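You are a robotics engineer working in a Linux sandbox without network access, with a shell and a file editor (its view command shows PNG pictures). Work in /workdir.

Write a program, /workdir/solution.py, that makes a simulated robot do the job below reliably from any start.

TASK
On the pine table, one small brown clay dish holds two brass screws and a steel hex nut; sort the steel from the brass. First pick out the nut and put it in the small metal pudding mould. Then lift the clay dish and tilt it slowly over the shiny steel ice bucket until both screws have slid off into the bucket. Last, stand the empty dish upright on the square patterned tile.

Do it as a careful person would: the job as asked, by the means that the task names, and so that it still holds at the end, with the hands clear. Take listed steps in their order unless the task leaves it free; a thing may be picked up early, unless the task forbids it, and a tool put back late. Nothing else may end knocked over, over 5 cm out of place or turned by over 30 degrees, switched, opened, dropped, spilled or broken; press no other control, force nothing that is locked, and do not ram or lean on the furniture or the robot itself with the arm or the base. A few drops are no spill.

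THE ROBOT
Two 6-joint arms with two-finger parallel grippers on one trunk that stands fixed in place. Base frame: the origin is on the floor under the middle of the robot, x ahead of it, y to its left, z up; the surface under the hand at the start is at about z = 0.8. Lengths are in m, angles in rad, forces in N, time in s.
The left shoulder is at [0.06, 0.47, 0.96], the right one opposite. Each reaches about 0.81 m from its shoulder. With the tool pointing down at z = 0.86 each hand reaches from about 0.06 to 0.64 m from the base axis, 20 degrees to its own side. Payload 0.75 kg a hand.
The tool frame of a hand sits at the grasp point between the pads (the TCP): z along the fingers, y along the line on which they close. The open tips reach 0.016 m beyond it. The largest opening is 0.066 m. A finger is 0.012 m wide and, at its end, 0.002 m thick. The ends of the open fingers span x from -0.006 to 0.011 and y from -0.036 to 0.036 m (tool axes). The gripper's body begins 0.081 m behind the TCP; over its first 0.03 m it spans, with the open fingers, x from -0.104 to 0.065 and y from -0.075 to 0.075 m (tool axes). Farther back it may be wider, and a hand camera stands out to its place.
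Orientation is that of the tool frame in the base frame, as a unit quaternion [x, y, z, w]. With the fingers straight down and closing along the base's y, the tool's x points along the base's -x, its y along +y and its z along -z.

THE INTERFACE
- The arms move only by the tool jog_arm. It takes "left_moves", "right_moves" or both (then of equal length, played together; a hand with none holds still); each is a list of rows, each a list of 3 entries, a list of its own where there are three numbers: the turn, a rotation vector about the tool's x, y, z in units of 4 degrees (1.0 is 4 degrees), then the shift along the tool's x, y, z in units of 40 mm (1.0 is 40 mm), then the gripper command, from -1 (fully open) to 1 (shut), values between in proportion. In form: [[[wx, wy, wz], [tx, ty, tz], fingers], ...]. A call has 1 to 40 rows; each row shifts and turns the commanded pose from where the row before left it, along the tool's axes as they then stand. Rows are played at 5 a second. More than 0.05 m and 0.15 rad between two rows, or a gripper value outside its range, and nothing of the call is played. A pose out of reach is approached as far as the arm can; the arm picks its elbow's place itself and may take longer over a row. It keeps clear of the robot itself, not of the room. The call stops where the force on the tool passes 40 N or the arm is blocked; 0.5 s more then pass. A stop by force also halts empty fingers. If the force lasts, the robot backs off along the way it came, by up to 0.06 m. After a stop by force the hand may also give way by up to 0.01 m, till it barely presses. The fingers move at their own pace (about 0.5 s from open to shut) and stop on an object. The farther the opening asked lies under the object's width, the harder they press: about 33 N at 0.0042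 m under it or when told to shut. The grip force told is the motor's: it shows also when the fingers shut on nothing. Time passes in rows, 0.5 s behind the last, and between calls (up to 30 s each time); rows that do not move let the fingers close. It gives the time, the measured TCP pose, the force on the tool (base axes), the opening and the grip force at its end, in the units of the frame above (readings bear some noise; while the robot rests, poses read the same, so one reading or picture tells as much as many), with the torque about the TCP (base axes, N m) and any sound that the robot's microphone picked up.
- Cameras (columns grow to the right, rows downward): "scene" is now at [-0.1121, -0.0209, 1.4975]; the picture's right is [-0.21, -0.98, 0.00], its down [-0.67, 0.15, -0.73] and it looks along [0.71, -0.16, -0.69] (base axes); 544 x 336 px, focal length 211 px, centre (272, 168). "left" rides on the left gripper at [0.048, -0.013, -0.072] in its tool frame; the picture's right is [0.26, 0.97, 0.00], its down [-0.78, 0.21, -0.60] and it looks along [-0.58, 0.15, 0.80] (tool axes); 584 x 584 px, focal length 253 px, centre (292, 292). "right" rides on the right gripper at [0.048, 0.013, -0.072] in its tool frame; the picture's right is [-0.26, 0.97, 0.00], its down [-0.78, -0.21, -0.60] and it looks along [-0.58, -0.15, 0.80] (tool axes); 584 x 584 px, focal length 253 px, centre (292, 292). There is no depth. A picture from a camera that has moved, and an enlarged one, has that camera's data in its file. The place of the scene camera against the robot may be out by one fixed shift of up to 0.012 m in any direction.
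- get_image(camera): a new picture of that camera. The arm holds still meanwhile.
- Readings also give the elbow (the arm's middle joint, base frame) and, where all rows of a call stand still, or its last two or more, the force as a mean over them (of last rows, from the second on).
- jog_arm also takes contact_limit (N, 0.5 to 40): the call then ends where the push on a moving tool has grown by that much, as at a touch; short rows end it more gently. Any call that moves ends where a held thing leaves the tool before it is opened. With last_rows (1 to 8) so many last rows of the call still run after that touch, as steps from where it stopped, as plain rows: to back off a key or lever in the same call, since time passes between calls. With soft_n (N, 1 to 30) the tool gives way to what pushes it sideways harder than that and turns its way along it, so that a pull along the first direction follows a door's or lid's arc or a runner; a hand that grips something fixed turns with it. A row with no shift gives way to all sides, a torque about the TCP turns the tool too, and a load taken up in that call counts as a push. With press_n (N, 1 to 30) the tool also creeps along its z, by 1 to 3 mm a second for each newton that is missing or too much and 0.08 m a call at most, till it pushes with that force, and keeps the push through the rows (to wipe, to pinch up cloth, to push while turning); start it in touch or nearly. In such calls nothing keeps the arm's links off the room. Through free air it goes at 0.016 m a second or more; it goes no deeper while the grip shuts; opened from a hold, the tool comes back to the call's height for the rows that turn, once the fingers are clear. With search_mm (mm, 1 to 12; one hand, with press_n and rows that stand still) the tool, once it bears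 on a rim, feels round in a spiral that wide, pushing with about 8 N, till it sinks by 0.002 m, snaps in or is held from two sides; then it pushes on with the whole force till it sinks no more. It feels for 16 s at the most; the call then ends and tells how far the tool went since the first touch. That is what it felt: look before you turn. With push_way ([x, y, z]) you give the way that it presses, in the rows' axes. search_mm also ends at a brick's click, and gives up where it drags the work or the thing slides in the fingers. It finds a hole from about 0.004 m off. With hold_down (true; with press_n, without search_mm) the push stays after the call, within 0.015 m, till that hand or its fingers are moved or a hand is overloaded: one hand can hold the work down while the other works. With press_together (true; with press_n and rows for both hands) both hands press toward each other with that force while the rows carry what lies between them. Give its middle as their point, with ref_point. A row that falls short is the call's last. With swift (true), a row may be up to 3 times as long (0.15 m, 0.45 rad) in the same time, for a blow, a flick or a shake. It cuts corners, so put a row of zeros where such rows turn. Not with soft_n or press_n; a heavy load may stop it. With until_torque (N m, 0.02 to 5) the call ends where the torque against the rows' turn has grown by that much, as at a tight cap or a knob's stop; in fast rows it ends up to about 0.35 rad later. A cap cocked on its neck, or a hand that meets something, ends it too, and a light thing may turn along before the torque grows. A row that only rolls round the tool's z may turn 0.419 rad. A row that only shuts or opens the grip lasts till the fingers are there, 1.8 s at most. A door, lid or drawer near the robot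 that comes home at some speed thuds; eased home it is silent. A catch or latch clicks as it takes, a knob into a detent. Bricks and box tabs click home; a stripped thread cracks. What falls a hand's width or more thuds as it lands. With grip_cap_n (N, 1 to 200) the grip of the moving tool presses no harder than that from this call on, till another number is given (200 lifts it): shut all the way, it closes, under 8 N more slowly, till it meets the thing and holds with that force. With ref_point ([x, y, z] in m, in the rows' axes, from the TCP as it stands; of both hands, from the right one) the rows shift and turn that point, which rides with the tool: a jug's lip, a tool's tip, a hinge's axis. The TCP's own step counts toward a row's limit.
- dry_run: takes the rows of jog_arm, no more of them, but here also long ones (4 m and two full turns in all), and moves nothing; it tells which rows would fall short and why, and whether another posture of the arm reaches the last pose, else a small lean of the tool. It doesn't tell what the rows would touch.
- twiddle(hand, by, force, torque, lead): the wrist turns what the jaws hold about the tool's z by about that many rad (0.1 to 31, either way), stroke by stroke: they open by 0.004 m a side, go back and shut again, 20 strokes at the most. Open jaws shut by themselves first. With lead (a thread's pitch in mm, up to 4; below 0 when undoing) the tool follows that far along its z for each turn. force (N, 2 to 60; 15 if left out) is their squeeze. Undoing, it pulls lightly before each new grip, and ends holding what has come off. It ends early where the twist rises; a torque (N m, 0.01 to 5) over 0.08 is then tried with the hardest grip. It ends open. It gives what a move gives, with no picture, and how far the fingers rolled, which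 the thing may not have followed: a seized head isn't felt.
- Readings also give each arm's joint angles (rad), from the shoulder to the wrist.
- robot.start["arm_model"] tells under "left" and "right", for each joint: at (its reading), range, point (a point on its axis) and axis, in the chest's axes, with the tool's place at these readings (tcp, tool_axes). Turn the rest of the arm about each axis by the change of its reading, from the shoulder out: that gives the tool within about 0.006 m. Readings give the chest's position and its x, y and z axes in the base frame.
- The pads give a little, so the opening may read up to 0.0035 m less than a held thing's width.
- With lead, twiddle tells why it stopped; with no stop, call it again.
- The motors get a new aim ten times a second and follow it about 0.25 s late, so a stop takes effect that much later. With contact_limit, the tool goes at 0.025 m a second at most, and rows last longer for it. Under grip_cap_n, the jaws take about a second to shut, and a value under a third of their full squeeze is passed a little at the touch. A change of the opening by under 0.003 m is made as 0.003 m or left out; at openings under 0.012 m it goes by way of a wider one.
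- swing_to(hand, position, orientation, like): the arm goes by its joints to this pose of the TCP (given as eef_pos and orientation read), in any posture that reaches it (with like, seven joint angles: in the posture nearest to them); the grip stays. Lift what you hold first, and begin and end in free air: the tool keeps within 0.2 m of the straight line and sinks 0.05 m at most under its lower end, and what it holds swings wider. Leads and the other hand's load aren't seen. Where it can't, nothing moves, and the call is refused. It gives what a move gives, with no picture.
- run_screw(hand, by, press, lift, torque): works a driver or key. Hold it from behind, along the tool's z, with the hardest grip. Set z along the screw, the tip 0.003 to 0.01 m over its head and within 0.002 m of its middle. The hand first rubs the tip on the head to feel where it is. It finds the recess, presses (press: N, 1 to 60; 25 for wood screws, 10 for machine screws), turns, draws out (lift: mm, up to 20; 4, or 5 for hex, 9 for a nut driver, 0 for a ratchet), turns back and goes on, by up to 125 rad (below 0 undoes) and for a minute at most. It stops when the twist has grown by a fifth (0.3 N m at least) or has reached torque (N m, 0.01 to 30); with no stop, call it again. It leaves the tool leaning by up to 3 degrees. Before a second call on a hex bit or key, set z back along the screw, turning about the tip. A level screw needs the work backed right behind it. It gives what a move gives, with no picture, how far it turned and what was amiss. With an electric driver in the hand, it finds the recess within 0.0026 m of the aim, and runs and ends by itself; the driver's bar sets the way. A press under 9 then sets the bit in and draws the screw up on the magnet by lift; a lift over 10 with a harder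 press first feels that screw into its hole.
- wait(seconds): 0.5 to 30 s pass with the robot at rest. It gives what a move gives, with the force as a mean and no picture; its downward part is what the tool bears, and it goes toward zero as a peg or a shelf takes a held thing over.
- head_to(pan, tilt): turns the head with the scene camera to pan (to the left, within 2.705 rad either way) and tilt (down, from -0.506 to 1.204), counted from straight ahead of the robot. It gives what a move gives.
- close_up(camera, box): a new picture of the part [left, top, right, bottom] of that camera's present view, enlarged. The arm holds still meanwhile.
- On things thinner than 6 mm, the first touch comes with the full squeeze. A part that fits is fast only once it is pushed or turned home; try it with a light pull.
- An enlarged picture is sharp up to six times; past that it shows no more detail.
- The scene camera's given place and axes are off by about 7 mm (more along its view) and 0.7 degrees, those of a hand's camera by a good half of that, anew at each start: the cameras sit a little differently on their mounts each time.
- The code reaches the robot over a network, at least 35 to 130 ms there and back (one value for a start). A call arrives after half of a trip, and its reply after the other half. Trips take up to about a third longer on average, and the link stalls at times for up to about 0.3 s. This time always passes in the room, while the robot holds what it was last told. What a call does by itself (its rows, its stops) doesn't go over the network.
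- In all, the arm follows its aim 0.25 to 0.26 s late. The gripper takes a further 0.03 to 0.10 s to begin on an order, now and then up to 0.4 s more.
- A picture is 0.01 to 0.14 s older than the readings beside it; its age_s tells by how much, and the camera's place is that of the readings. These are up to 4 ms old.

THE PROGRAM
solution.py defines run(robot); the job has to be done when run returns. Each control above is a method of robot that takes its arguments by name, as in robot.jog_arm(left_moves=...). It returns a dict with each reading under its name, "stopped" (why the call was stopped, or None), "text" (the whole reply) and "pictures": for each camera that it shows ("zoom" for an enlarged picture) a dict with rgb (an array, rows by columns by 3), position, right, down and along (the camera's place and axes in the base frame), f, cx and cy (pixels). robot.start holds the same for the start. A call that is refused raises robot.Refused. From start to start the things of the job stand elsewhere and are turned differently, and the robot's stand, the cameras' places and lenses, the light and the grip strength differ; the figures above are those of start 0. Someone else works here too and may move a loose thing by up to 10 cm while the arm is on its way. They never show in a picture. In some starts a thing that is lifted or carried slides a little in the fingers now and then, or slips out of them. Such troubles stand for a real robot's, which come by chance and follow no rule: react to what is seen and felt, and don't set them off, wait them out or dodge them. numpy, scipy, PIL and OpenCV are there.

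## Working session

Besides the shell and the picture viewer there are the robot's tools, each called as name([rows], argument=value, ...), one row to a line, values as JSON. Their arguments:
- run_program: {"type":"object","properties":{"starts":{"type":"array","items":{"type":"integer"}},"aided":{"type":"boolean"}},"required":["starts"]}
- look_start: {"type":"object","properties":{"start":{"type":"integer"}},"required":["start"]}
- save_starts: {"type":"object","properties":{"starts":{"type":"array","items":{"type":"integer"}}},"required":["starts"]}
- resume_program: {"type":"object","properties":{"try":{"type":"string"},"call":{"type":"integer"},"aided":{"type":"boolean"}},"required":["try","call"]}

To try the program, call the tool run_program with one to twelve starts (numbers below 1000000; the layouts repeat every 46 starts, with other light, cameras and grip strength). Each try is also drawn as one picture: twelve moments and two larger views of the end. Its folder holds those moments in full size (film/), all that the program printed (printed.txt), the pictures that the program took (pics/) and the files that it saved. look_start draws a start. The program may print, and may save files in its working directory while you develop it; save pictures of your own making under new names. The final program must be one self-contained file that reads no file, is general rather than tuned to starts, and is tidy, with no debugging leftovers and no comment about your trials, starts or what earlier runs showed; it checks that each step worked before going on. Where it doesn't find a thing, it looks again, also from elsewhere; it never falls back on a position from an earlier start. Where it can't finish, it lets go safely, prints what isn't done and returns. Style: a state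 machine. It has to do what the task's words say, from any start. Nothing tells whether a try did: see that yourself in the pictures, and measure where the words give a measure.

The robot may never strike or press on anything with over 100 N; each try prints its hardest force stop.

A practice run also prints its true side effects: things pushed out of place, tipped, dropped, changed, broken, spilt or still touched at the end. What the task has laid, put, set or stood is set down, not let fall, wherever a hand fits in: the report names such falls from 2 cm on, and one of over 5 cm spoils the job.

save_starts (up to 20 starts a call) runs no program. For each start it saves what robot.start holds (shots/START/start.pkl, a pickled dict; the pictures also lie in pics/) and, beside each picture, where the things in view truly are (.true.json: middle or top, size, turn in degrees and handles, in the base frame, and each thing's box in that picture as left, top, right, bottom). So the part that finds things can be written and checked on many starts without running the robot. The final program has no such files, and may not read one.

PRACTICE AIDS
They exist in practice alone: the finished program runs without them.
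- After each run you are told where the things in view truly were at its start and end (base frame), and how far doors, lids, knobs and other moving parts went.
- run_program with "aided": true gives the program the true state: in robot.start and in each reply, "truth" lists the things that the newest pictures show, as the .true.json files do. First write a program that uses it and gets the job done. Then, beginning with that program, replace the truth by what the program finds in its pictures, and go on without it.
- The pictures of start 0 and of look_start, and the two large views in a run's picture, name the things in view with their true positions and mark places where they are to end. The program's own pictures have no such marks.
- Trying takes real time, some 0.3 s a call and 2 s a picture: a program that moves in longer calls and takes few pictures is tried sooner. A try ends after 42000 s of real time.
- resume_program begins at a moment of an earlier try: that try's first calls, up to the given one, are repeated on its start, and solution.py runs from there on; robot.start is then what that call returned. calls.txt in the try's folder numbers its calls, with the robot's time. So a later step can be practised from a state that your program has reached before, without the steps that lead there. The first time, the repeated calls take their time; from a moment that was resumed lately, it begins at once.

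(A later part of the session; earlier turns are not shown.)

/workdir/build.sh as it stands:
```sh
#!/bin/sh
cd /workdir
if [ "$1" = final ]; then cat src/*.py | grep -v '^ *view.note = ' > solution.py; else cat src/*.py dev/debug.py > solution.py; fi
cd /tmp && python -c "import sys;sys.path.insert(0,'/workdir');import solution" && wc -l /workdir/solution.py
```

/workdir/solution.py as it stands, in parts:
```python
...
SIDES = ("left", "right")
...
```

```bash
cd /workdir && sed -n 1370,1777p solution.py
```

```text
            self.note_brass(find_brass(view, place))

    def note_brass(self, brass):
        if len(brass) and self.pours < MOST_POURS:
            self.poured = False

    # ------------------------------------------------------------ moving

    def travel(self, arm, pose, within=None):
        arm.follow(route(arm, pose, self.world(arm)))
        if within:
            arm.settle(pose, within)

    def step_aside(self, arm):
        """Takes an arm out of the scene camera's way; with a load it stays low and over the table."""
        if arm.load:
            self.travel(arm, waiting_pose(arm, self.world(arm)))
        elif length(arm.pose[0] - park_pose(arm)[0]) > 0.05:
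            self.travel(arm, park_pose(arm))

    def approach(self, target, axes):
        """Goes to where the hand's camera sees the target, and looks whether anything has moved meanwhile."""
        arm = self.arm
        self.travel(arm, stand_off(arm, target, axes, self.world(arm)))
        self.confirm(*self.world(arm))

    def hover(self, kind, above, axes, within):
        """Brings the hand to a point counted from a thing's place, steering by its camera.  Returns the last view."""
        for _ in range(3):
            tip = self.world(self.arm)[kind] + above
            if self.arm.joints((tip, axes))[1] > LONGEST_STRETCH + 0.009:
                raise Setback(f"the {kind} is beyond the {self.arm.side} arm's reach")
            self.travel(self.arm, (tip, axes), within)
            view = self.sight(kind, 0.03)
            if length(self.world(self.arm)[kind] + above - tip) < 0.008:
                break
        return view

    def set_down(self, place, pose):
        """Brings the load to a place, lowers it till the ground bears it, lets go and draws the hand clear."""
        arm = self.arm
        from_place = pose[0] - place - self.offset(arm)
        self.travel(arm, withdrawn(arm, pose, 0.04 * UP))
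        self.confirm(*self.world(arm))
        if arm.load == "dish":
            self.sight_load()
        pose = place + self.offset(arm) + from_place, pose[1]
        arm.glide(lifted(pose, 0.012), 0.005)
        arm.settle(lifted(pose, 0.012), 0.003)
        arm.touch_down(pose)
        self.release(0.02 if arm.load == "dish" else NUT_GAP)

    def release(self, gap):
        arm = self.arm
        arm.load = arm.hold = None
        arm.set_gap(gap)
        arm.glide(withdrawn(arm, arm.pose, 0.03 * UP - 0.025 * arm.pose[1][:, 2]), 0.006)

    def let_go_inside(self, pose):
        """Opens a little and shuts again: that shows that the part is gone, and keeps the fingers off the walls."""
        arm = self.arm
        kind, hold = arm.load, arm.hold
        for rise in (0.004, 0.008, 0.012):
            arm.load = arm.hold = None
            arm.set_gap(arm.gap + 0.006)
            arm.set_gap(0)
            if arm.gap < HELD_GAPS[kind][0]:
                return
            arm.load, arm.hold = kind, hold
            arm.glide(lifted(pose, rise), learn=False)
        raise Setback(f"the {kind} does not come free")

    # ------------------------------------------------------------ weighing a hand-over

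    def ways_on(self):
        """For each arm its holds on the cargo, and what it costs to reach the goal with each."""
        return {arm: goal_costs(arm, self.goal, without(self.world(arm), self.cargo)) for arm in self.arms}

    def spot_costs(self, arm, holds, spots):
        """For each spot and hold, how awkward it is for the arm to have the cargo stand there."""
        things = without(self.world(arm), self.cargo)
        return np.array([stand_costs(arm, holds, spot + self.offset(arm), things)[0].min(-1) for spot in spots])

    def bare_spots(self):
        """Spots of the table that have room for the cargo, and how cramped each is."""
        radius = SHAPES["dish"].reach if self.cargo == "dish" else 0.02
        spots, cramped = free_spots(without(self.things, self.cargo), radius, self.front())
        bare = bareness(self.wide, spots, radius + 0.01, {"dish": self.things["dish"]})
        return spots, np.where(bare > 0.7, cramped, np.inf)

    def relay_spots(self, ways):
        """Bare spots, each with the cost of taking the cargo up there and bringing it to its goal."""
        spots, cramped = self.bare_spots()
        taking = np.full(len(spots), np.inf)
        for arm, (holds, costs) in ways.items():
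            best = np.argsort(costs)[:min(np.isfinite(costs).sum(), 9)]
            if len(best):
                costs = self.spot_costs(arm, (holds[0][best], holds[1][best]), spots) + costs[best]
                taking = np.minimum(taking, costs.min(1))
        return spots, HAND_OVER_COST * (1 + self.hand_overs) + cramped + taking

    def laying(self, spots, costs):
        """The best way to set the load down on one of these spots."""
        arm = self.arm
        distances = level(spots - held_place(arm.hold, arm.pose))
        costs = costs + self.spot_costs(arm, arm.hold, spots) + (1 + 15 * self.looseness) * distances
        spot = spots[np.argmin(costs)]
        choice = best_pose(arm, *stand_costs(arm, arm.hold, spot + self.offset(arm), self.world(arm)))
        return replace(choice, cost=costs.min(), details=spot)

    # ------------------------------------------------------------ states

    def survey(self):
        """With both arms out of the way, finds everything and decides what is left to do."""
        for arm in self.arms:
            if arm.camera_error is None:
                self.calibrate(arm)
            self.step_aside(arm)
        self.find_things()
        if self.arm.load:
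            return self.choose_way
        dish = self.things["dish"]
        view = self.scene_view(dish + ring(0.11, 0.015))
        self.litter = find_brass(view, dish) - dish
        self.note_brass(self.litter)
        nut = find_nut(view, dish + DISH_FLOOR * UP, 0.04)
        self.part = nut and replace(nut, in_dish=True, litter=dish + self.litter)
        if not nut and (self.pours or self.setbacks or not self.nut_sorted):
            self.part = next(iter(self.find_strays()), None)
        if self.cargo == "nut":
            self.nut_sorted = False
        elif not self.nut_sorted:
            return self.seek_nut
        if self.part:
            return self.choose_pinch
        if self.poured and self.counts_due:
            return self.count_screws
        self.dish_stood = self.dish_stood and self.poured and stands_on_tile(view, self.first_wide, self.things)
        return None if self.dish_stood else self.choose_dish_grip

    def seek_nut(self):
        """The scene camera does not show the nut: the hands look into dish and mould, and over the table."""
        for vessel in ("dish", "mould"):
            plan = cheapest(drop_in(arm, vessel, self.world(arm)) for arm in self.arms)
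            if not np.isfinite(plan.cost):
                continue
            self.arm = arm = plan.arm
            self.approach(plan.pose[0], plan.pose[1])
            self.sight(vessel, 0.11)
            view = self.hover(vessel, 0.085 * UP - 0.04 * plan.pose[1][:, 0], plan.pose[1], 0.005)
            place = self.world(arm)[vessel]
            nut = vessel == "dish" and find_nut(view, place + DISH_FLOOR * UP, 0.04)
            self.step_aside(arm)
            if nut:
                self.part = replace(nut, in_dish=True, litter=find_brass(view, place)).shifted(-arm.offset)
                return self.choose_pinch
            if vessel == "mould" and holds_nut(view, place):
                self.nut_sorted = True
                return self.survey
        for view, offset in self.look_around():
            nut = find_nut(view, at_height(view.tip, TABLE_Z) + [0.08, 0, offset[2]], 0.2)
            if nut:
                self.part = nut.shifted(-offset)
                return self.choose_pinch
        raise Setback("the nut is not to be found")

    def choose_pinch(self):
        drops = [drop_in(arm, self.goal, self.world(arm)).cost for arm in self.arms]
        grips = [pinch(arm, self.part.shifted(self.offset(arm)), self.world(arm)) for arm in self.arms]
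        self.plan = cheapest(replace(grip, cost=grip.cost + min(drop, min(drops) + HAND_OVER_COST + 1))
                             for grip, drop in zip(grips, drops))
        if not np.isfinite(self.plan.cost):
            if self.cargo == "screw":
                self.passed_over.append(self.part.place)
                self.screw_lost = True
            raise Setback(f"the {self.cargo} or the {self.goal} is out of reach")
        self.arm = self.plan.arm
        return self.pick_part

    def pick_part(self):
        arm, plan = self.arm, self.plan
        arm.set_gap(NUT_GAP)
        for _ in range(2):
            self.approach(self.part.place + self.offset(arm), plan.pose[1])
            part = self.sight_part(self.part.shifted(self.offset(arm)), close=False)
            plan = pinch(arm, part, self.world(arm), arm.pose[1], self.failed_grips)
            if not np.isfinite(plan.cost):
                raise Setback(f"there is no grip on the {part.kind}")
            if length(turn_of(plan.pose[1] @ arm.pose[1].T)) < 0.45:
                break
        pose = plan.pose
        self.travel(arm, lifted(pose, 0.035))
        for _ in range(3):
            arm.glide(lifted(pose, 0.018))
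            arm.settle(lifted(pose, 0.018), 0.002)
            shift = self.sight_part(part, close=True).place - part.place
            part, pose = part.shifted(shift), (pose[0] + shift, pose[1])
            if length(shift) < 0.005:
                break
        arm.glide(lifted(pose, 0.011), 0.004)
        arm.settle(lifted(pose, 0.011), 0.001)
        if part.in_dish:
            arm.glide(lifted(pose, -0.003), 0.003, learn=False)
        else:
            arm.touch_down(pose)
        arm.set_gap(0)
        least, most = HELD_GAPS[part.kind]
        if not (0.0125 if part.in_dish else least) < arm.gap < most:
            self.failed_grips.append(pose[1])
            self.release(NUT_GAP)
            raise Setback(f"the fingers did not close on the {part.kind} alone")
        arm.load, arm.hold = part.kind, (pose[0] - part.place, arm.pose[1])
        arm.glide(withdrawn(arm, arm.pose, 0.05 * UP), 0.006)
        return self.choose_way

    def choose_way(self):
        """With the load in hand: on to its goal, or down on the table to be taken up anew."""
        arm, things = self.arm, self.world(self.arm)
        if arm.load == "dish":
            self.check_hold()
        if self.goal == "bucket":
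            self.plan, state = pour(arm, arm.hold, things), self.pour_screws
            self.plan.cost += 5 * HAND_OVER_COST * self.looseness
        elif self.goal == "tile":
            self.plan = best_pose(arm, *stand_costs(arm, arm.hold, on_tile(things), without(things, "tile")))
            state = self.stand_dish
        else:
            self.plan, state = drop_in(arm, self.goal, things), self.put_part
        if self.plan.cost > HAND_OVER_COST + 1:
            relay = self.laying(*self.relay_spots(self.ways_on()))
            if self.plan.cost >= relay.cost + 1:
                self.plan, state = relay, self.hand_over
        return state

    def hand_over(self):
        if not np.isfinite(self.plan.cost):
            raise Setback(f"neither the {self.goal} nor a place to set the {self.cargo} down is in reach")
        self.set_down(self.plan.details, self.plan.pose)
        self.hand_overs += 1
        return self.survey

    def put_part(self):
        """Lays the nut in the mould, or a stray screw back in the dish."""
        arm, vessel = self.arm, self.goal
        self.approach(self.world(arm)[vessel] + 0.015 * UP, self.plan.pose[1])
        self.sight(vessel, 0.11)
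        plan = drop_in(arm, vessel, self.world(arm))
        if not np.isfinite(plan.cost):
            return self.choose_way
        target, axes = plan.pose[0] - self.world(arm)[vessel], plan.pose[1]
        self.hover(vessel, at_height(target, 0.064), axes, 0.002)
        pose = self.world(arm)[vessel] + target, axes
        arm.glide(lifted(pose, 0.03), 0.006)
        arm.settle(lifted(pose, 0.03), 0.002)
        arm.glide(pose, 0.005, learn=False)
        if arm.pose[0][2] > pose[0][2] + 0.01:
            raise Setback(f"the hand does not get into the {vessel}")
        self.let_go_inside(pose)
        arm.glide(withdrawn(arm, pose, 0.075 * UP), 0.006)
        self.hand_overs = 0
        if vessel == "mould":
            self.nut_sorted = holds_nut(self.sight("mould", 0.03), self.world(arm)["mould"])
        else:
            self.poured = False
        return self.survey

    def choose_dish_grip(self):
        ways = self.ways_on()
        spots, costs = self.relay_spots(ways)
        best = np.argsort(costs)[:40]
        for arm, (holds, direct) in ways.items():
            relayed = (self.spot_costs(arm, holds, spots[best]) + costs[best, None]).min(0)
            self.onward[arm] = np.minimum(direct, rim_holds(arm)[1] + relayed)
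        self.plan = cheapest(rim_grip(arm, self.world(arm), self.litter, self.onward[arm]) for arm in self.arms)
        if not np.isfinite(self.plan.cost):
            raise Setback(f"the dish or the {self.goal} is out of reach")
        self.arm = self.plan.arm
        return self.pick_dish

    def pick_dish(self):
        arm, plan = self.arm, self.plan
        arm.set_gap(RIM_GAP)
        self.approach(0.6 * self.world(arm)["dish"] + 0.4 * plan.pose[0], plan.pose[1])
        view = self.sight("dish", 0.11)
        dish = self.world(arm)["dish"]
        litter = np.vstack([self.litter, find_brass(view, dish) - dish])
        plan = rim_grip(arm, self.world(arm), litter, self.onward[arm], arm.pose[1])
        if not np.isfinite(plan.cost):
            raise Setback("there is no grip on the dish")
        target, axes = plan.pose[0] - dish, plan.pose[1]
        wall = UP + np.tan(WALL_LEAN) * heading(bearing(target))
        self.hover("dish", target + 0.042 * wall, axes, 0.003)
        pose = self.world(arm)["dish"] + target + 0.014 * wall, axes
        arm.glide(pose, 0.006)
        arm.settle(pose, 0.002)
        self.sight("dish", 0.012)
        pose = self.world(arm)["dish"] + target, axes
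        arm.glide(pose, 0.004, learn=False)
        if arm.pose[0][2] > pose[0][2] + 0.002:
            arm.settle(pose, 0.002)
        if arm.pose[0][2] > pose[0][2] + 0.006:
            raise Setback("the fingers do not get down beside the dish's wall")
        arm.set_gap(0)
        if not HELD_GAPS["dish"][0] < arm.gap < HELD_GAPS["dish"][1]:
            self.release(RIM_GAP)
            raise Setback("the fingers did not close on the dish's wall alone")
        arm.load, arm.hold = "dish", facing(arm.pose[0] - self.world(arm)["dish"], arm.pose[1])
        arm.glide(withdrawn(arm, arm.pose_at(way_out(arm, arm.q, self.world(arm))), 0.035 * UP), 0.005)
        return self.choose_way

    def pour_screws(self):
        arm, plan = self.arm, self.plan

        def tip(first, last, step):
            poses = pour_poses(arm, arm.hold, self.world(arm)["bucket"], *plan.details, degrees(first, last, step))
            arm.follow(arm.joints(poses)[0])

        if held_place(arm.hold, arm.pose)[0] - arm.offset[0] < self.front() + 0.75 * EDGE_ROOM:
            inland = self.laying(*self.bare_spots())
            if np.isfinite(inland.cost):
                self.travel(arm, lifted(inland.pose, 0.025))
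        self.travel(arm, plan.pose, 0.005)
        planned = arm.hold
        self.check_hold()
        if length(arm.hold[0] - planned[0]) > 0.007:
            return self.choose_way
        self.confirm("bucket")
        tip(0, 55, 2.5)
        try:
            self.confirm("bucket")
        except Setback:
            tip(55, 0, -5)
            raise
        self.pours, self.hand_overs = self.pours + 1, 0
        tip(55, 120, 2.5)
        self.poured, self.counts_due = True, 2
        arm.play([], rests=8)
        tip(120, 0, -5)
        self.check_hold()
        if self.poured:
            return self.choose_way
        self.plan = self.laying(*self.relay_spots(self.ways_on()))
        return self.hand_over

    def count_screws(self):
        """Looks into the bucket; if a screw is missing, it looks once more after a new survey."""
        plan = cheapest(peer_down(arm, self.world(arm)["bucket"], self.world(arm)) for arm in self.arms)
        self.counts_due -= 1
        if not np.isfinite(plan.cost):
            raise Setback("no hand can look into the bucket")
        self.arm = arm = plan.arm
        arm.set_gap(FULL_GAP)
        self.travel(arm, plan.pose)
        self.screw_lost = screws_in(self.hand_view(arm), self.world(arm)["bucket"]) < 2
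        if not self.screw_lost:
            self.counts_due = 0
        return self.seek_screw if self.screw_lost and not self.counts_due else self.survey

    def seek_screw(self):
        """The scene camera does not show a missing screw: the hands look over the table round the bucket."""
        for view, offset in self.look_around():
            cells = level_grid(self.things["bucket"] + offset + 0.003 * UP, 0.2)
            bare = view.clear_of({kind: place + offset for kind, place in self.things.items()}, cells)
            for part in [part.shifted(-offset) for part in loose_parts(view, cells, bare, 0.18)]:
                was_bare = bareness(self.first_wide, part.place[None], 0.03, self.first_things)[0] > 0.9
                if part.kind == "screw" and was_bare:
                    self.part = part
                    return self.choose_pinch
        return self.survey

    def stand_dish(self):
        self.set_down(on_tile(self.things), self.plan.pose)
        self.dish_stood = True
        return self.survey

    def recover(self):
        """After a setback: lets go of what is not held soundly, draws the hand clear and looks again."""
        arm = self.arm
        if arm.load and arm.gap < HELD_GAPS[arm.load][0]:
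            self.release(0.02)
        arm.follow(way_up(arm, self.world(arm)))
        return self.survey

    def give_up(self):
        """Sets down what is held, draws the hands clear and tells what is left undone."""
        for attempt in range(4):
            try:
                self.recover()
                if self.arm.load:
                    if attempt == 0:
                        self.survey()
                    plan = self.laying(*self.bare_spots())
                    self.set_down(plan.details, plan.pose)
                self.step_aside(self.arm)
                break
            except MISHAPS as setback:
                self.report(setback)
        steps = {
            "the nut is not in the mould": self.nut_sorted,
            "the screws are not both in the bucket": self.poured and not self.screw_lost,
            "the dish is not on the tile": self.dish_stood,
            f"the {self.arm.load} is still held": not self.arm.load,
        }
        print("Not done:", "; ".join(text for text, done in steps.items() if not done))


def run(robot):
    Job(robot).run()
```

run_program(starts=[407,379])

```text
start 407: the program ran to its end; ended at 224 s after 196 calls; force stops 0; side effects: none; picture: runs/039_start407/film.png
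truly, at the start (base frame, m): hex nut middle [0.491, 0.01, 0.81], turned 93.0 degrees; flan mould middle [0.344, 0.033, 0.824], turned 17.0 degrees; small clay dish middle [0.48, 0.01, 0.817], turned 90.0 degrees; ice bucket middle [0.52, 0.18, 0.859], turned 90.0 degrees; brass screw middle [0.472, 0.033, 0.81], turned 89.0 degrees; brass screw middle [0.479, -0.01, 0.81], turned 96.0 degrees; tile coaster middle [0.501, -0.21, 0.804], turned -13.0 degrees
truly, at the end (base frame, m): hex nut middle [0.342, 0.033, 0.808], turned 120.0 degrees; flan mould middle [0.342, 0.033, 0.824], turned 23.0 degrees; small clay dish middle [0.498, -0.208, 0.825], turned 30.0 degrees; ice bucket middle [0.52, 0.18, 0.859], turned 90.0 degrees; brass screw middle [0.503, 0.185, 0.807], turned -21.0 degrees; brass screw middle [0.534, 0.161, 0.808], turned -170.0 degrees; tile coaster middle [0.501, -0.21, 0.804], turned -13.0 degrees
Setback: the dish is not where it was

start 379: the program ran to its end; ended at 133 s after 125 calls; force stops 0; side effects: none; picture: runs/039_start379/film.png
truly, at the start (base frame, m): hex nut middle [0.531, 0.088, 0.81], turned 93.0 degrees; flan mould middle [0.406, 0.221, 0.824], turned 177.0 degrees; small clay dish middle [0.52, 0.088, 0.817], turned 90.0 degrees; ice bucket middle [0.56, 0.258, 0.859], turned 90.0 degrees; brass screw middle [0.512, 0.111, 0.81], turned 89.0 degrees; brass screw middle [0.519, 0.068, 0.81], turned 96.0 degrees; tile coaster middle [0.428, -0.061, 0.804], turned -162.0 degrees
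truly, at the end (base frame, m): flan mould middle [0.406, 0.221, 0.824], turned 177.0 degrees; small clay dish middle [0.427, -0.054, 0.825], turned 52.0 degrees; ice bucket middle [0.56, 0.258, 0.859], turned 90.0 degrees; brass screw middle [0.576, 0.252, 0.807], turned 119.0 degrees; brass screw middle [0.538, 0.271, 0.808], turned -121.0 degrees; tile coaster middle [0.428, -0.061, 0.804], turned -162.0 degrees
truly, parts that move: almond cracker lever turns from 0 (shut) to 80 (open) degrees: -0 at the start, -0 to -0 on the way, -0 at the end
```

View /workdir/runs/039_start407/film.png

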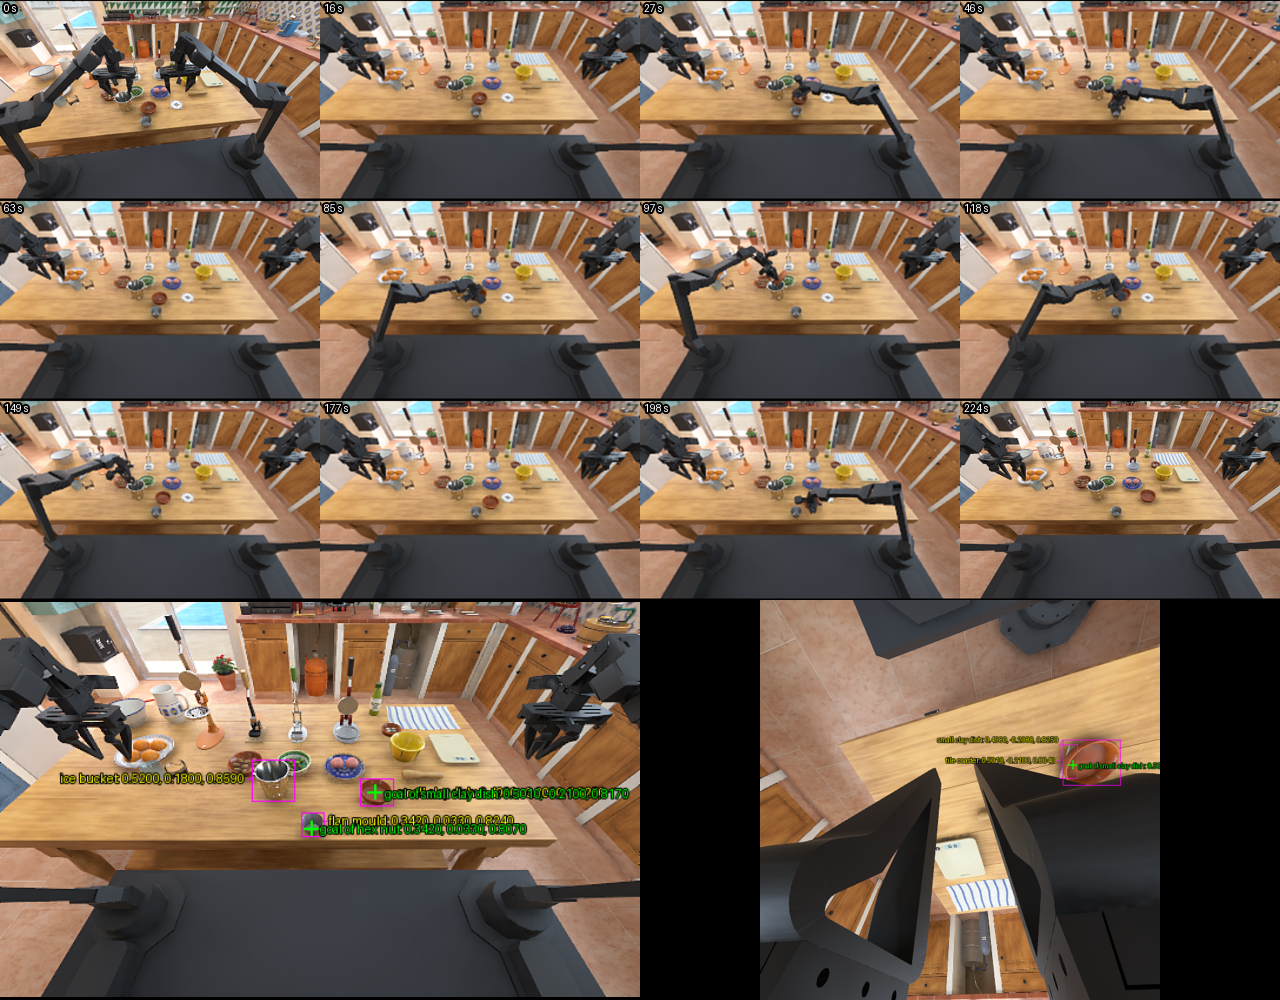

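```bash
cd /workdir && cat mould.py && cat t46.py && cat story.py && cat fb.sh && ls dev && ls runs | tail -20
```

```text
import cv2,numpy as np,json,glob,sys
ims=[]
for a in sys.argv[1:]:
    s,x,y=a.split(',');d=sorted(glob.glob(f'runs/*_start{s}'))[-1];m=np.array([float(x),float(y),0.81]);best=None
    for f in sorted(glob.glob(d+'/pics/*_left.json')+glob.glob(d+'/pics/*_right.json')):
        c=json.load(open(f));p=np.array(c['position'])
        if np.linalg.norm((p-m)[:2])<0.075 and p[2]<0.99 and np.linalg.norm(m-p)<0.19:
            l=np.array([c['right'],c['down'],c['along']])@(m-p)
            u=c['f']*l[:2]/l[2]+292
            if l[2]>0 and abs(u[0]-292)<110 and 60<u[1]<300: best=f,u
    f,u=best;im=np.pad(cv2.imread(f[:-4]+'png'),((150,150),(150,150),(0,0)));u=u.astype(int)+150
    im=cv2.resize(im[u[1]-140:u[1]+140,u[0]-140:u[0]+140],(200,200));cv2.putText(im,s+' '+f.split('/')[-1][:3],(3,16),0,0.55,(0,255,0),2);ims.append(im)
while len(ims)%6: ims.append(0*ims[0])
cv2.imwrite('v/a.png',np.vstack([np.hstack(ims[i:i+6]) for i in range(0,len(ims),6)]))
exec(open('dev/ld.py').read())
import glob,json
data=[]
for f in sorted(sum([glob.glob(f'runs/{a}_*') for a in ('027','028','029')],[])):
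    run=f.split('/')[1];D=run_data(run)
    for n,d in D.items():
        if d['state']=='count_screws' and d['cam']=='left' and abs(pose_of(d['rd'],'left')[0][2]-0.965)<0.03:
            off=[o for o in [d['arms'][d['cam']]['offset']]+[a['offset'] for a in d['arms'].values()] if o is not None][0]
            data.append((run[-3:],hview(d),d['things']['bucket']+off,bgr(d)))
for d in sorted(sum([glob.glob(f'runs/{a}_*') for a in sys.argv[1:]],[])):
    for f in sorted(glob.glob(d+'/pics/*_left.json')+glob.glob(d+'/pics/*_right.json')):
        c=json.load(open(f));p=np.array(c['position'])
        if 1.0<p[2]<1.075 and c['along'][2]<-0.85:
            im=cv2.imread(f[:-4]+'png');v=View(dict(c,rgb=im[...,::-1]))
            pl=places_round(at_height(p,0.8),0.1,0.005);s=likeness(v,silhouette('bucket'),v.grey,pl)
            if s.max()>0.5: data.append((d[-3:],v,pl[np.argmax(s)],im))
out=[]
for name,v,b,im in data:
    c=screws_in(v,b);print(name,c,v.note[2],v.note[3],end=' | ');fl=v.note[0];cells=level_grid(fl,0.07)
    out.append(dict(name=name,cells=cells-fl,rgb=np.dstack([v.at(im[...,k].astype(np.float32),cells) for k in range(3)]).astype(np.uint8),light=v.at(v.light,cells),yellow=v.at(v.yellow,cells),hue=v.at(v.hue,cells),brass=metal(v,cells)[1],count=c))
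pickle.dump(out,open('bucket.pkl','wb'))
ims=[]
for o in out:
    im=o['rgb'].copy();cv2.putText(im,'%s:%d'%(o['name'],o['count']),(2,12),0,0.4,(0,255,0),1);ims.append(im)
show(ims,10)
import sys,glob,itertools
for s in sys.argv[1:]:
    d=sorted(glob.glob(f'runs/*_start{s}'))[-1]
    k=[{'jog_arm':'j','close_up':'z','get_image':'G','head_to':'h'}[l.split()[3]] for l in open(d+'/calls.txt')]
    print(s,''.join((lambda n:a+(str(n) if n>1 else ''))(len(list(g))) for a,g in itertools.groupby(k)))
#!/bin/sh
cd /workdir; ./build.sh >/dev/null; echo "FAULT='$*'.split()" >> solution.py; cat dev/faults.py >> solution.py; cd /tmp && python -c "import sys;sys.path.insert(0,'/workdir');import solution"
base.py
data.py
debug.py
e1.py
e2.py
e3.py
e4.py
e5.py
e6.py
e7.py
ed.py
faults.py
kin.py
lay.py
ld.py
spill.py
vis0.py
034_start400
034_start401
034_start402
035_start400
036_start403
036_start404
036_start405
036_start406
036_start407
036_start408
036_start409
036_start410
036_start411
036_start412
036_start413
036_start425
037_start407
038_start407
039_start379
039_start407
```

```bash
cd /workdir && cat dev/debug.py && cat dev/faults.py && for r in 036 037 038; do echo == $r; ls runs/${r}_start407; wc -l runs/${r}_start407/calls.txt; head -c 1500 runs/${r}_start407/printed.txt; done; cut -c1-110 runs/036_start407/calls.txt | sed -n 55,125p
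```

```text
# ================= debug hooks
import pickle as _pk, functools as _ft, traceback as _tb
np.set_printoptions(precision=3,suppress=True,linewidth=200)
SHOOT=False
_LOG=open('log.txt','w');_DATA=[];_J={}
def P(*a): print(*a,file=_LOG,flush=True)
_SH={'small clay dish':'D','flan mould':'M','ice bucket':'B','tile coaster':'T','hex nut':'N','brass screw':'S'}
def _tr(r): return ' '.join('%s(%.3f,%.3f,%.3f t%d)'%(_SH[t['name']],*t['centre'],t['tilt']) for t in r.get('truth',[]) if t['name'] in _SH)
_call=Link.call
def _c(self,control,**kw):
    r=_call(self,control,**kw);self.n=getattr(self,'n',0)+1
    if r.get('stopped'): P('    STOP',self.n,r['stopped'][:110])
    h=[l for l in r['text'].split('\n') if l.startswith('heard')]
    if h: P('    ',self.n,h)
    if r.get('pictures'):
        j=_J['j'];self.last=r
        _DATA.append(dict(n=self.n,state=_J.get('s'),cam=kw.get('camera'),rd={k:v for k,v in self.reading.items() if k not in('pictures','truth')},r=r,things=dict(j.things),
            arms={a.side:dict(lean=a.lean,offset=a.offset,err=a.camera_error,load=a.load,hold=a.hold) for a in j.arms}))
    return r
Link.call=_c
def _wrap(cls,name,after=None,before=None):
    f=getattr(cls,name)
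    @_ft.wraps(f)
    def g(self,*a,**k):
        if before: before(self,*a,**k)
        try: r=f(self,*a,**k)
        except Setback as e:
            if not getattr(e,'told',0): P('  !! SETBACK in',name,':',e);e.told=1
            raise
        if after: after(self,r,*a,**k)
        return r
    setattr(cls,name,g)
def _enter(n):
    def b(j):
        _J['s']=n;P('%s #%d t=%.0f'%(n.upper(),getattr(j.link,'n',0),j.link.reading['clock']),j.arm.side if j.arm else '')
    return b
_deg=lambda R:np.degrees(turn_of(R)).round(1)
_mm=lambda v:(np.asarray(v)*1000).round(1)
def _plan(j,r): P('  plan',r.__name__,j.arm.side,'cost %.1f'%j.plan.cost,'tilt %.0f'%np.degrees(np.arccos(-j.plan.pose[1][2,2])),'stretch %.3f'%j.arm.joints(j.plan.pose)[1])
for n in ['survey','seek_nut','choose_pinch','pick_part','choose_way','hand_over','put_part','choose_dish_grip','pick_dish','pour_screws','stand_dish','count_screws','seek_screw','recover','give_up']+[n for n in globals().get('_MORE',[])]:
    if hasattr(Job,n): _wrap(Job,n,before=_enter(n),after=_plan if n.startswith('choose') else None)
_wrap(Job,'find_things',lambda j,r:P('  seen',{k:v[:2].round(3).tolist() for k,v in j.things.items()},'\n  true',_tr(j.link.last)))
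_wrap(Job,'sight',lambda j,r,kind,*a:P('  sight#%d'%j.link.n,kind,'off',_mm(j.arm.offset),'lean',_deg(j.arm.lean)[:2],np.round(r.note,2)))
_wrap(Job,'look_for',lambda j,r,kind,c,rad:P('  look#%d'%j.link.n,kind,None if r[1] is None else _mm(r[1]-c)[:2]) if rad>0.1 and (r[1] is None or length(r[1]-c)>0.004) else 0)
def _fw(name,fmt):
    f=globals()[name]
    def g(*a,**k):
        r=f(*a,**k);t=fmt(r,*a,**k)
        if t: P('   ',name,t)
        return r
    globals()[name]=g
_fw('find_brass',lambda r,*a:'%d'%len(r) if len(r) and _J['j'].pours else None)
_fw('resemblance',lambda r,v,e,kind,p:'%s %.2f %d'%(kind,r,v.note[0]))
_fw('holds_nut',lambda r,v,m:'%s %d %.2f'%(r,*v.note))
_fw('stands_on_tile',lambda r,v,f,t:'%s %d %s'%(r,v.note,_mm(t['dish']-t['tile'])))
_fw('find_nut',lambda r,v,g,*a:'%s %s'%(None if r is None else (_mm(r.place-g),round(np.degrees(r.across))),np.round(v.note,2)))
_lp=loose_parts
def loose_parts(v,c,b,l,*a):
    v.note=[];r=_lp(v,c,b,l,*a)
    if v.note: P('    loose#%d'%_J['j'].link.n,v.note,'->',[(p.kind,p.place[:2].round(3).tolist()) for p in r])
    return r
_wrap(Job,'sight_load',lambda j,r:P('  load#%d'%j.link.n,'off',_mm(j.arm.offset),'was',_mm(_J['o']),_tr(j.link.last)),lambda j:_J.update(o=j.arm.offset))
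def _pre(a,g):
    if g==0: a.link.call('get_image',camera=a.side);P('  pre#%d'%a.link.n,_tr(a.link.last))
def _post(a,r,g):
    if g==0: a.link.call('get_image',camera=a.side);P('  post#%d'%a.link.n,_tr(a.link.last))
if SHOOT: _wrap(Arm,'set_gap',_post,_pre)
_wrap(Job,'check_hold',lambda j,r:P('  hold#%d'%j.link.n,'poured',j.poured,_mm(j.arm.hold[0]),'up in tool',j.arm.hold[1][2].round(2),'gap',j.arm.gap,_tr(j.link.last)))
_wrap(Arm,'set_gap',lambda a,r,g:P('  gap#%d %.3f -> %.4f'%(a.link.n,g,a.gap),a.link.reading[a.side+'_grasp_force'],'tip',a.pose[0].round(4)))
def _gl(a,r,pose,step=0.008,learn=True):
    if not learn: P('  glide#%d miss'%a.link.n,_mm(a.pose[0]-pose[0]),'F',a.link.reading[a.side+'_wrist_force'])
_wrap(Arm,'glide',_gl)
def run(robot):
    j=_J['j']=Job(robot)
    try: j.run()
    except Exception: P(_tb.format_exc());raise
    finally:
        P('END t=%.0f'%j.link.reading['clock'],j.nut_sorted,j.poured,j.dish_stood,j.setbacks)
        _pk.dump(_DATA,open('log.pkl','wb'))
_fw('screws_in',lambda r,v,b:'%s %s'%(r,v.note[2]))

# ---- injected faults (development only)
_F={'done':set()}
def _once(k):
    if k not in FAULT or k in _F['done']: return False
    _F['done'].add(k);P('  ** FAULT',k);return True
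_ps=Job.pour_screws
def pour_screws(j):
    arm=j.arm
    if _once('miss'):
        spots,c=free_spots(without(j.things,'dish'),0.085,j.front());w=without(j.world(arm),'dish')
        best=None
        for i in np.argsort(c+level(spots-j.things['bucket'])*5)[:40]:
            SHAPES['real']=SHAPES['bucket'];fake=spots[i]+arm.offset-0.06*UP;plan=pour(arm,arm.hold,{**w,'bucket':fake,'real':w['bucket']});SHAPES.pop('real')
            if np.isfinite(plan.cost): best=plan;break
        if best is None: return _ps(j)
        P('   fake',fake,plan.cost);j.travel(arm,plan.pose)
        for a,b,s in ((0,120,4),(120,0,-8)): arm.follow(arm.joints(pour_poses(arm,arm.hold,fake,*plan.details,degrees(a,b,s)))[0])
        j.pours+=1;j.poured=True;j.counts_due=2;j.hand_overs=0;return j.choose_way
    for k,t in (('drop0',0),('drop40',40),('drop70',70)):
        if _once(k):
            j.travel(arm,j.plan.pose,0.005)
            if t: arm.follow(arm.joints(pour_poses(arm,arm.hold,j.world(arm)['bucket'],*j.plan.details,degrees(0,t,2.5)))[0])
            arm.set_gap(0.02);arm.set_gap(0)
    if _once('quit'):
        j.travel(arm,j.plan.pose,0.005);j.setbacks+=['x']*20;raise Setback('quit')
    return _ps(j)
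Job.pour_screws=pour_screws
_pp=Job.put_part
def put_part(j):
    arm=j.arm
    if _once('nutdrop'):
        spots,c=free_spots(j.things,0.04,j.front());s=spots[np.argmin(c+level(spots-j.things['mould'])*8+j.spot_costs(arm,arm.hold,spots))]
        j.travel(arm,lifted(best_pose(arm,*stand_costs(arm,arm.hold,s+arm.offset,j.world(arm))).pose,0.07));arm.set_gap(0.03);arm.set_gap(0)
    if _once('nutin'):
        j.travel(arm,lifted(j.plan.pose,0.05),0.003);arm.set_gap(0.03);arm.set_gap(0)
    if _once('quitnut'):
        j.setbacks+=['x']*20;raise Setback('quit')
    return _pp(j)
Job.put_part=put_part
_sd=Job.stand_dish
def stand_dish(j):
    if _once('offtile'):
        d=np.array([0.016,0.018,0]);j.set_down(on_tile(j.things)+d,(j.plan.pose[0]+d,j.plan.pose[1]));return j.survey
    return _sd(j)
Job.stand_dish=stand_dish
_fn=find_nut
def find_nut(v,*a):
    if v.tip is None and _once('blind'): return None
    return _fn(v,*a)
_se=Job.search
def search(j,kind,g):
    if kind=='mould' and _once('nomould'): return False
    return _se(j,kind,g)
Job.search=search
_fs=Job.find_strays
def find_strays(j):
    r=_fs(j)
    return [] if 'hidden' in FAULT and j.counts_due>0 and j.pours==1 else r
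Job.find_strays=find_strays
_rg=rim_grip
def rim_grip(arm,things,litter,onward,like=None):
    r=_rg(arm,things,litter,onward,like)
    if like is not None and _once('shallow'): r.pose=(r.pose[0]+0.013*(UP+np.tan(WALL_LEAN)*heading(bearing(r.pose[0]-things['dish']))),r.pose[1])
    return r
== 036
calls.txt
film.png
printed.txt
solution.py
187 runs/036_start407/calls.txt
Setback: the bucket is not where it was
Setback: there is no clear way for the left arm
Setback: the bucket is not to be found
Setback: the bucket is not to be found
Setback: the bucket is not to be found
Setback: the bucket is not to be found
Setback: the bucket is not to be found
Setback: the bucket is not to be found
Setback: the bucket is not where it was
Not done: the screws are not both in the bucket; the dish is not on the tile
== 037
calls.txt
film
film.png
pics
printed.txt
solution.py
93 runs/037_start407/calls.txt
small clay dish [0.473, 0.016, 0.844] 1
ice bucket [0.495, 0.131, 0.859] 0
small clay dish [0.473, 0.016, 0.844] 1
ice bucket [0.495, 0.131, 0.859] 0
{'left_eef_pos': [0.4274, -0.0106, 0.8568], 'left_orientation': [0.521, 0.839, 0.063, 0.144], 'left_joint angles': [0.997, 0.876, 0.0, 0.894, -0.257, 1.175, -0.04], 'left_elbow': [0.2059, 0.245, 1.106]}
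== 038
calls.txt
film
film.png
pics
printed.txt
solution.py
95 runs/038_start407/calls.txt
small clay dish [0.452, 0.044, 0.949] 9
ice bucket [0.492, 0.124, 0.896] 36
small clay dish [0.452, 0.044, 0.949] 9
ice bucket [0.492, 0.124, 0.896] 36
{'left_eef_pos': [0.4075, 0.0189, 0.9699], 'left_orientation': [0.519, 0.842, 0.067, 0.13], 'left_joint angles': [0.995, 0.668, 0.0, 0.895, -0.234, 1.403, -0.093], 'left_elbow': [0.187, 0.275, 1.1589]}
55 62.1 s close_up
56 64.6 s jog_arm
57 71.1 s jog_arm
58 71.2 s close_up
59 71.4 s close_up
60 71.6 s close_up
61 73.0 s jog_arm
62 79.2 s jog_arm
63 79.4 s close_up
64 79.8 s close_up
65 80.0 s close_up
66 80.2 s close_up
67 80.3 s close_up
68 80.5 s close_up
69 80.7 s close_up
70 81.3 s close_up
71 82.1 s close_up
72 82.7 s close_up
73 83.4 s close_up
74 86.1 s jog_arm
75 90.8 s jog_arm
76 90.9 s close_up
77 91.2 s close_up
78 91.4 s close_up
79 91.7 s close_up
80 91.9 s get_image
81 93.6 s jog_arm
82 93.8 s get_image
83 95.7 s jog_arm
84 96.8 s jog_arm
85 97.8 s jog_arm
86 97.9 s get_image
87 99.7 s jog_arm
88 101.3 s jog_arm
89 103.7 s jog_arm
90 103.9 s get_image
91 106.6 s jog_arm
92 113.5 s jog_arm
93 113.6 s close_up
94 113.8 s close_up
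95 114.0 s close_up
96 114.2 s close_up
97 114.3 s close_up
98 114.5 s close_up
99 117.0 s jog_arm
100 117.1 s get_image
101 120.0 s jog_arm
102 120.1 s get_image
103 123.8 s jog_arm
104 124.9 s jog_arm
105 126.3 s jog_arm
106 126.5 s close_up
107 126.6 s close_up
108 126.8 s close_up
109 127.0 s close_up
110 127.1 s close_up
111 127.3 s close_up
112 129.8 s jog_arm
113 129.9 s get_image
114 132.8 s jog_arm
115 132.9 s get_image
116 136.6 s jog_arm
117 137.7 s jog_arm
118 139.1 s jog_arm
119 139.3 s close_up
120 139.4 s close_up
121 139.8 s close_up
122 139.9 s close_up
123 140.1 s close_up
124 140.3 s close_up
125 142.8 s jog_arm
```

```bash
cd /workdir && ./build.sh && cat > dev/resume.py <<'EOF'

_run0=run
class _R:
    def __init__(s,robot):
        s.r=robot;r=robot.wait(seconds=0.5)
        s.start=dict(r,pictures={k:robot.get_image(camera=k)['pictures'][k] for k in SIDES})
    def __getattr__(s,n): return getattr(s.r,n)
def run(robot): _run0(_R(robot))
EOF
cat dev/resume.py >> solution.py; cat lg.sh sm.sh
```

```text
1870 /workdir/solution.py
#!/bin/sh
# lg.sh run from to : compact log
sed -n "${2:-1},${3:-400}p" /workdir/runs/$1/log.txt | grep -v '^  true\|^  seen' | sed -E 's/ [MBT]\([^)]*\)//g' | cut -c1-${W:-190}
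#!/bin/sh
# sm.sh run... : one-line story
for r in "$@"; do echo "== $r"; grep '^[A-Z]\|FAULT\|SETB\|STOP\|heard\|fake\|holds_nut\|screws_in\|stands_on\|Error' /workdir/runs/$r/log.txt | grep -v '^CHOOSE\|^RECOVER' | sed -E 's/ t=[0-9]+//; s/ tip .*//; s/stopped in row//; s/; the commanded.*//; s/ \(the readings.*//; s/ (left|right)$//;s/!! SETBACK in/!!/' | tr '\n' '|' | sed 's/  */ /g' | cut -c1-${W:-900}; echo; done
```

resume_program(try="036_start407", call=73, aided=true)

```text
start 407: the program ran to its end; ended at 259 s after 165 calls; force stops 0; side effects: none; picture: runs/040_start407/film.png
truly, at the start (base frame, m): hex nut middle [0.491, 0.01, 0.81], turned 93.0 degrees; flan mould middle [0.344, 0.033, 0.824], turned 17.0 degrees; small clay dish middle [0.48, 0.01, 0.817], turned 90.0 degrees; ice bucket middle [0.52, 0.18, 0.859], turned 90.0 degrees; brass screw middle [0.472, 0.033, 0.81], turned 89.0 degrees; brass screw middle [0.479, -0.01, 0.81], turned 96.0 degrees; tile coaster middle [0.501, -0.21, 0.804], turned -13.0 degrees
truly, at the end (base frame, m): hex nut middle [0.344, 0.035, 0.808], turned 112.0 degrees; flan mould middle [0.343, 0.033, 0.824], turned 18.0 degrees; small clay dish middle [0.503, -0.212, 0.825], turned 10.0 degrees; ice bucket middle [0.495, 0.131, 0.859], turned 89.0 degrees; brass screw middle [0.513, 0.125, 0.808], turned -49.0 degrees; brass screw middle [0.498, 0.161, 0.807], turned -3.0 degrees; tile coaster middle [0.501, -0.21, 0.804], turned -13.0 degrees
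```

```bash
cd /workdir && ./sm.sh 040_start407; grep -n 'hold#\|plan' runs/040_start407/log.txt | cut -c1-220; ./build.sh final; cmp solution.py final_v4.py
```

```text
== 040_start407
SURVEY #0|SEEK_NUT #22| holds_nut True 2447 0.45|SURVEY #42|PICK_DISH #48|POUR_SCREWS #66| 73 ['heard: thud, thud']|HAND_OVER #77|SURVEY #90|COUNT_SCREWS #102| screws_in 2 [207, 171]|SURVEY #105|PICK_DISH #117|STAND_DISH #135|SURVEY #148| stands_on_tile True 0 [ 3.1 -2.8 8. ]|END True True True []|

25:  plan pick_dish left cost 3.4 tilt 17 stretch 0.565
37:  hold#66 poured False [48.1 -0.  10.1] up in tool [-0.14  0.28 -0.95] gap 0.0042 N(0.344,0.035,0.808 t0) M(0.343,0.033,0.824 t0) D(0.437,-0.013,0.845 t0) B(0.495,0.131,0.859 t0) S(0.429,0.010,0.838 t0) S(0.437,-0.033
38:  plan pour_screws left cost 0.3 tilt 18 stretch 0.539
40:  hold#69 poured False [48.6  0.  12.9] up in tool [-0.16  0.25 -0.95] gap 0.0042 N(0.344,0.035,0.808 t0) M(0.343,0.033,0.824 t0) D(0.429,0.092,0.958 t2) B(0.495,0.131,0.859 t0) S(0.416,0.113,0.952 t2) S(0.433,0.073,0
45:  hold#76 poured True [48.5 -0.  12.5] up in tool [-0.16  0.25 -0.96] gap 0.0042 N(0.344,0.035,0.808 t0) M(0.343,0.033,0.824 t0) D(0.424,0.092,0.963 t1) B(0.495,0.131,0.859 t0) S(0.513,0.125,0.808 t0) S(0.498,0.161,0.
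47:  hold#77 poured True [48.6  0.  12.1] up in tool [-0.15  0.27 -0.95] gap 0.0042 N(0.344,0.035,0.808 t0) M(0.343,0.033,0.824 t0) D(0.424,0.092,0.963 t1) B(0.495,0.131,0.859 t0) S(0.513,0.125,0.808 t0) S(0.498,0.161,0.
48:  plan hand_over left cost 6.5 tilt 18 stretch 0.559
68:  plan pick_dish right cost 0.0 tilt 14 stretch 0.515
77:  hold#135 poured True [46.5  0.   8.3] up in tool [-0.   -0.25 -0.97] gap 0.0042 N(0.344,0.035,0.808 t0) M(0.343,0.033,0.824 t0) D(0.419,-0.071,0.847 t1) B(0.495,0.131,0.859 t0) S(0.513,0.125,0.808 t0) S(0.498,0.161,
78:  plan stand_dish right cost 0.0 tilt 15 stretch 0.517
1777 /workdir/solution.py
```

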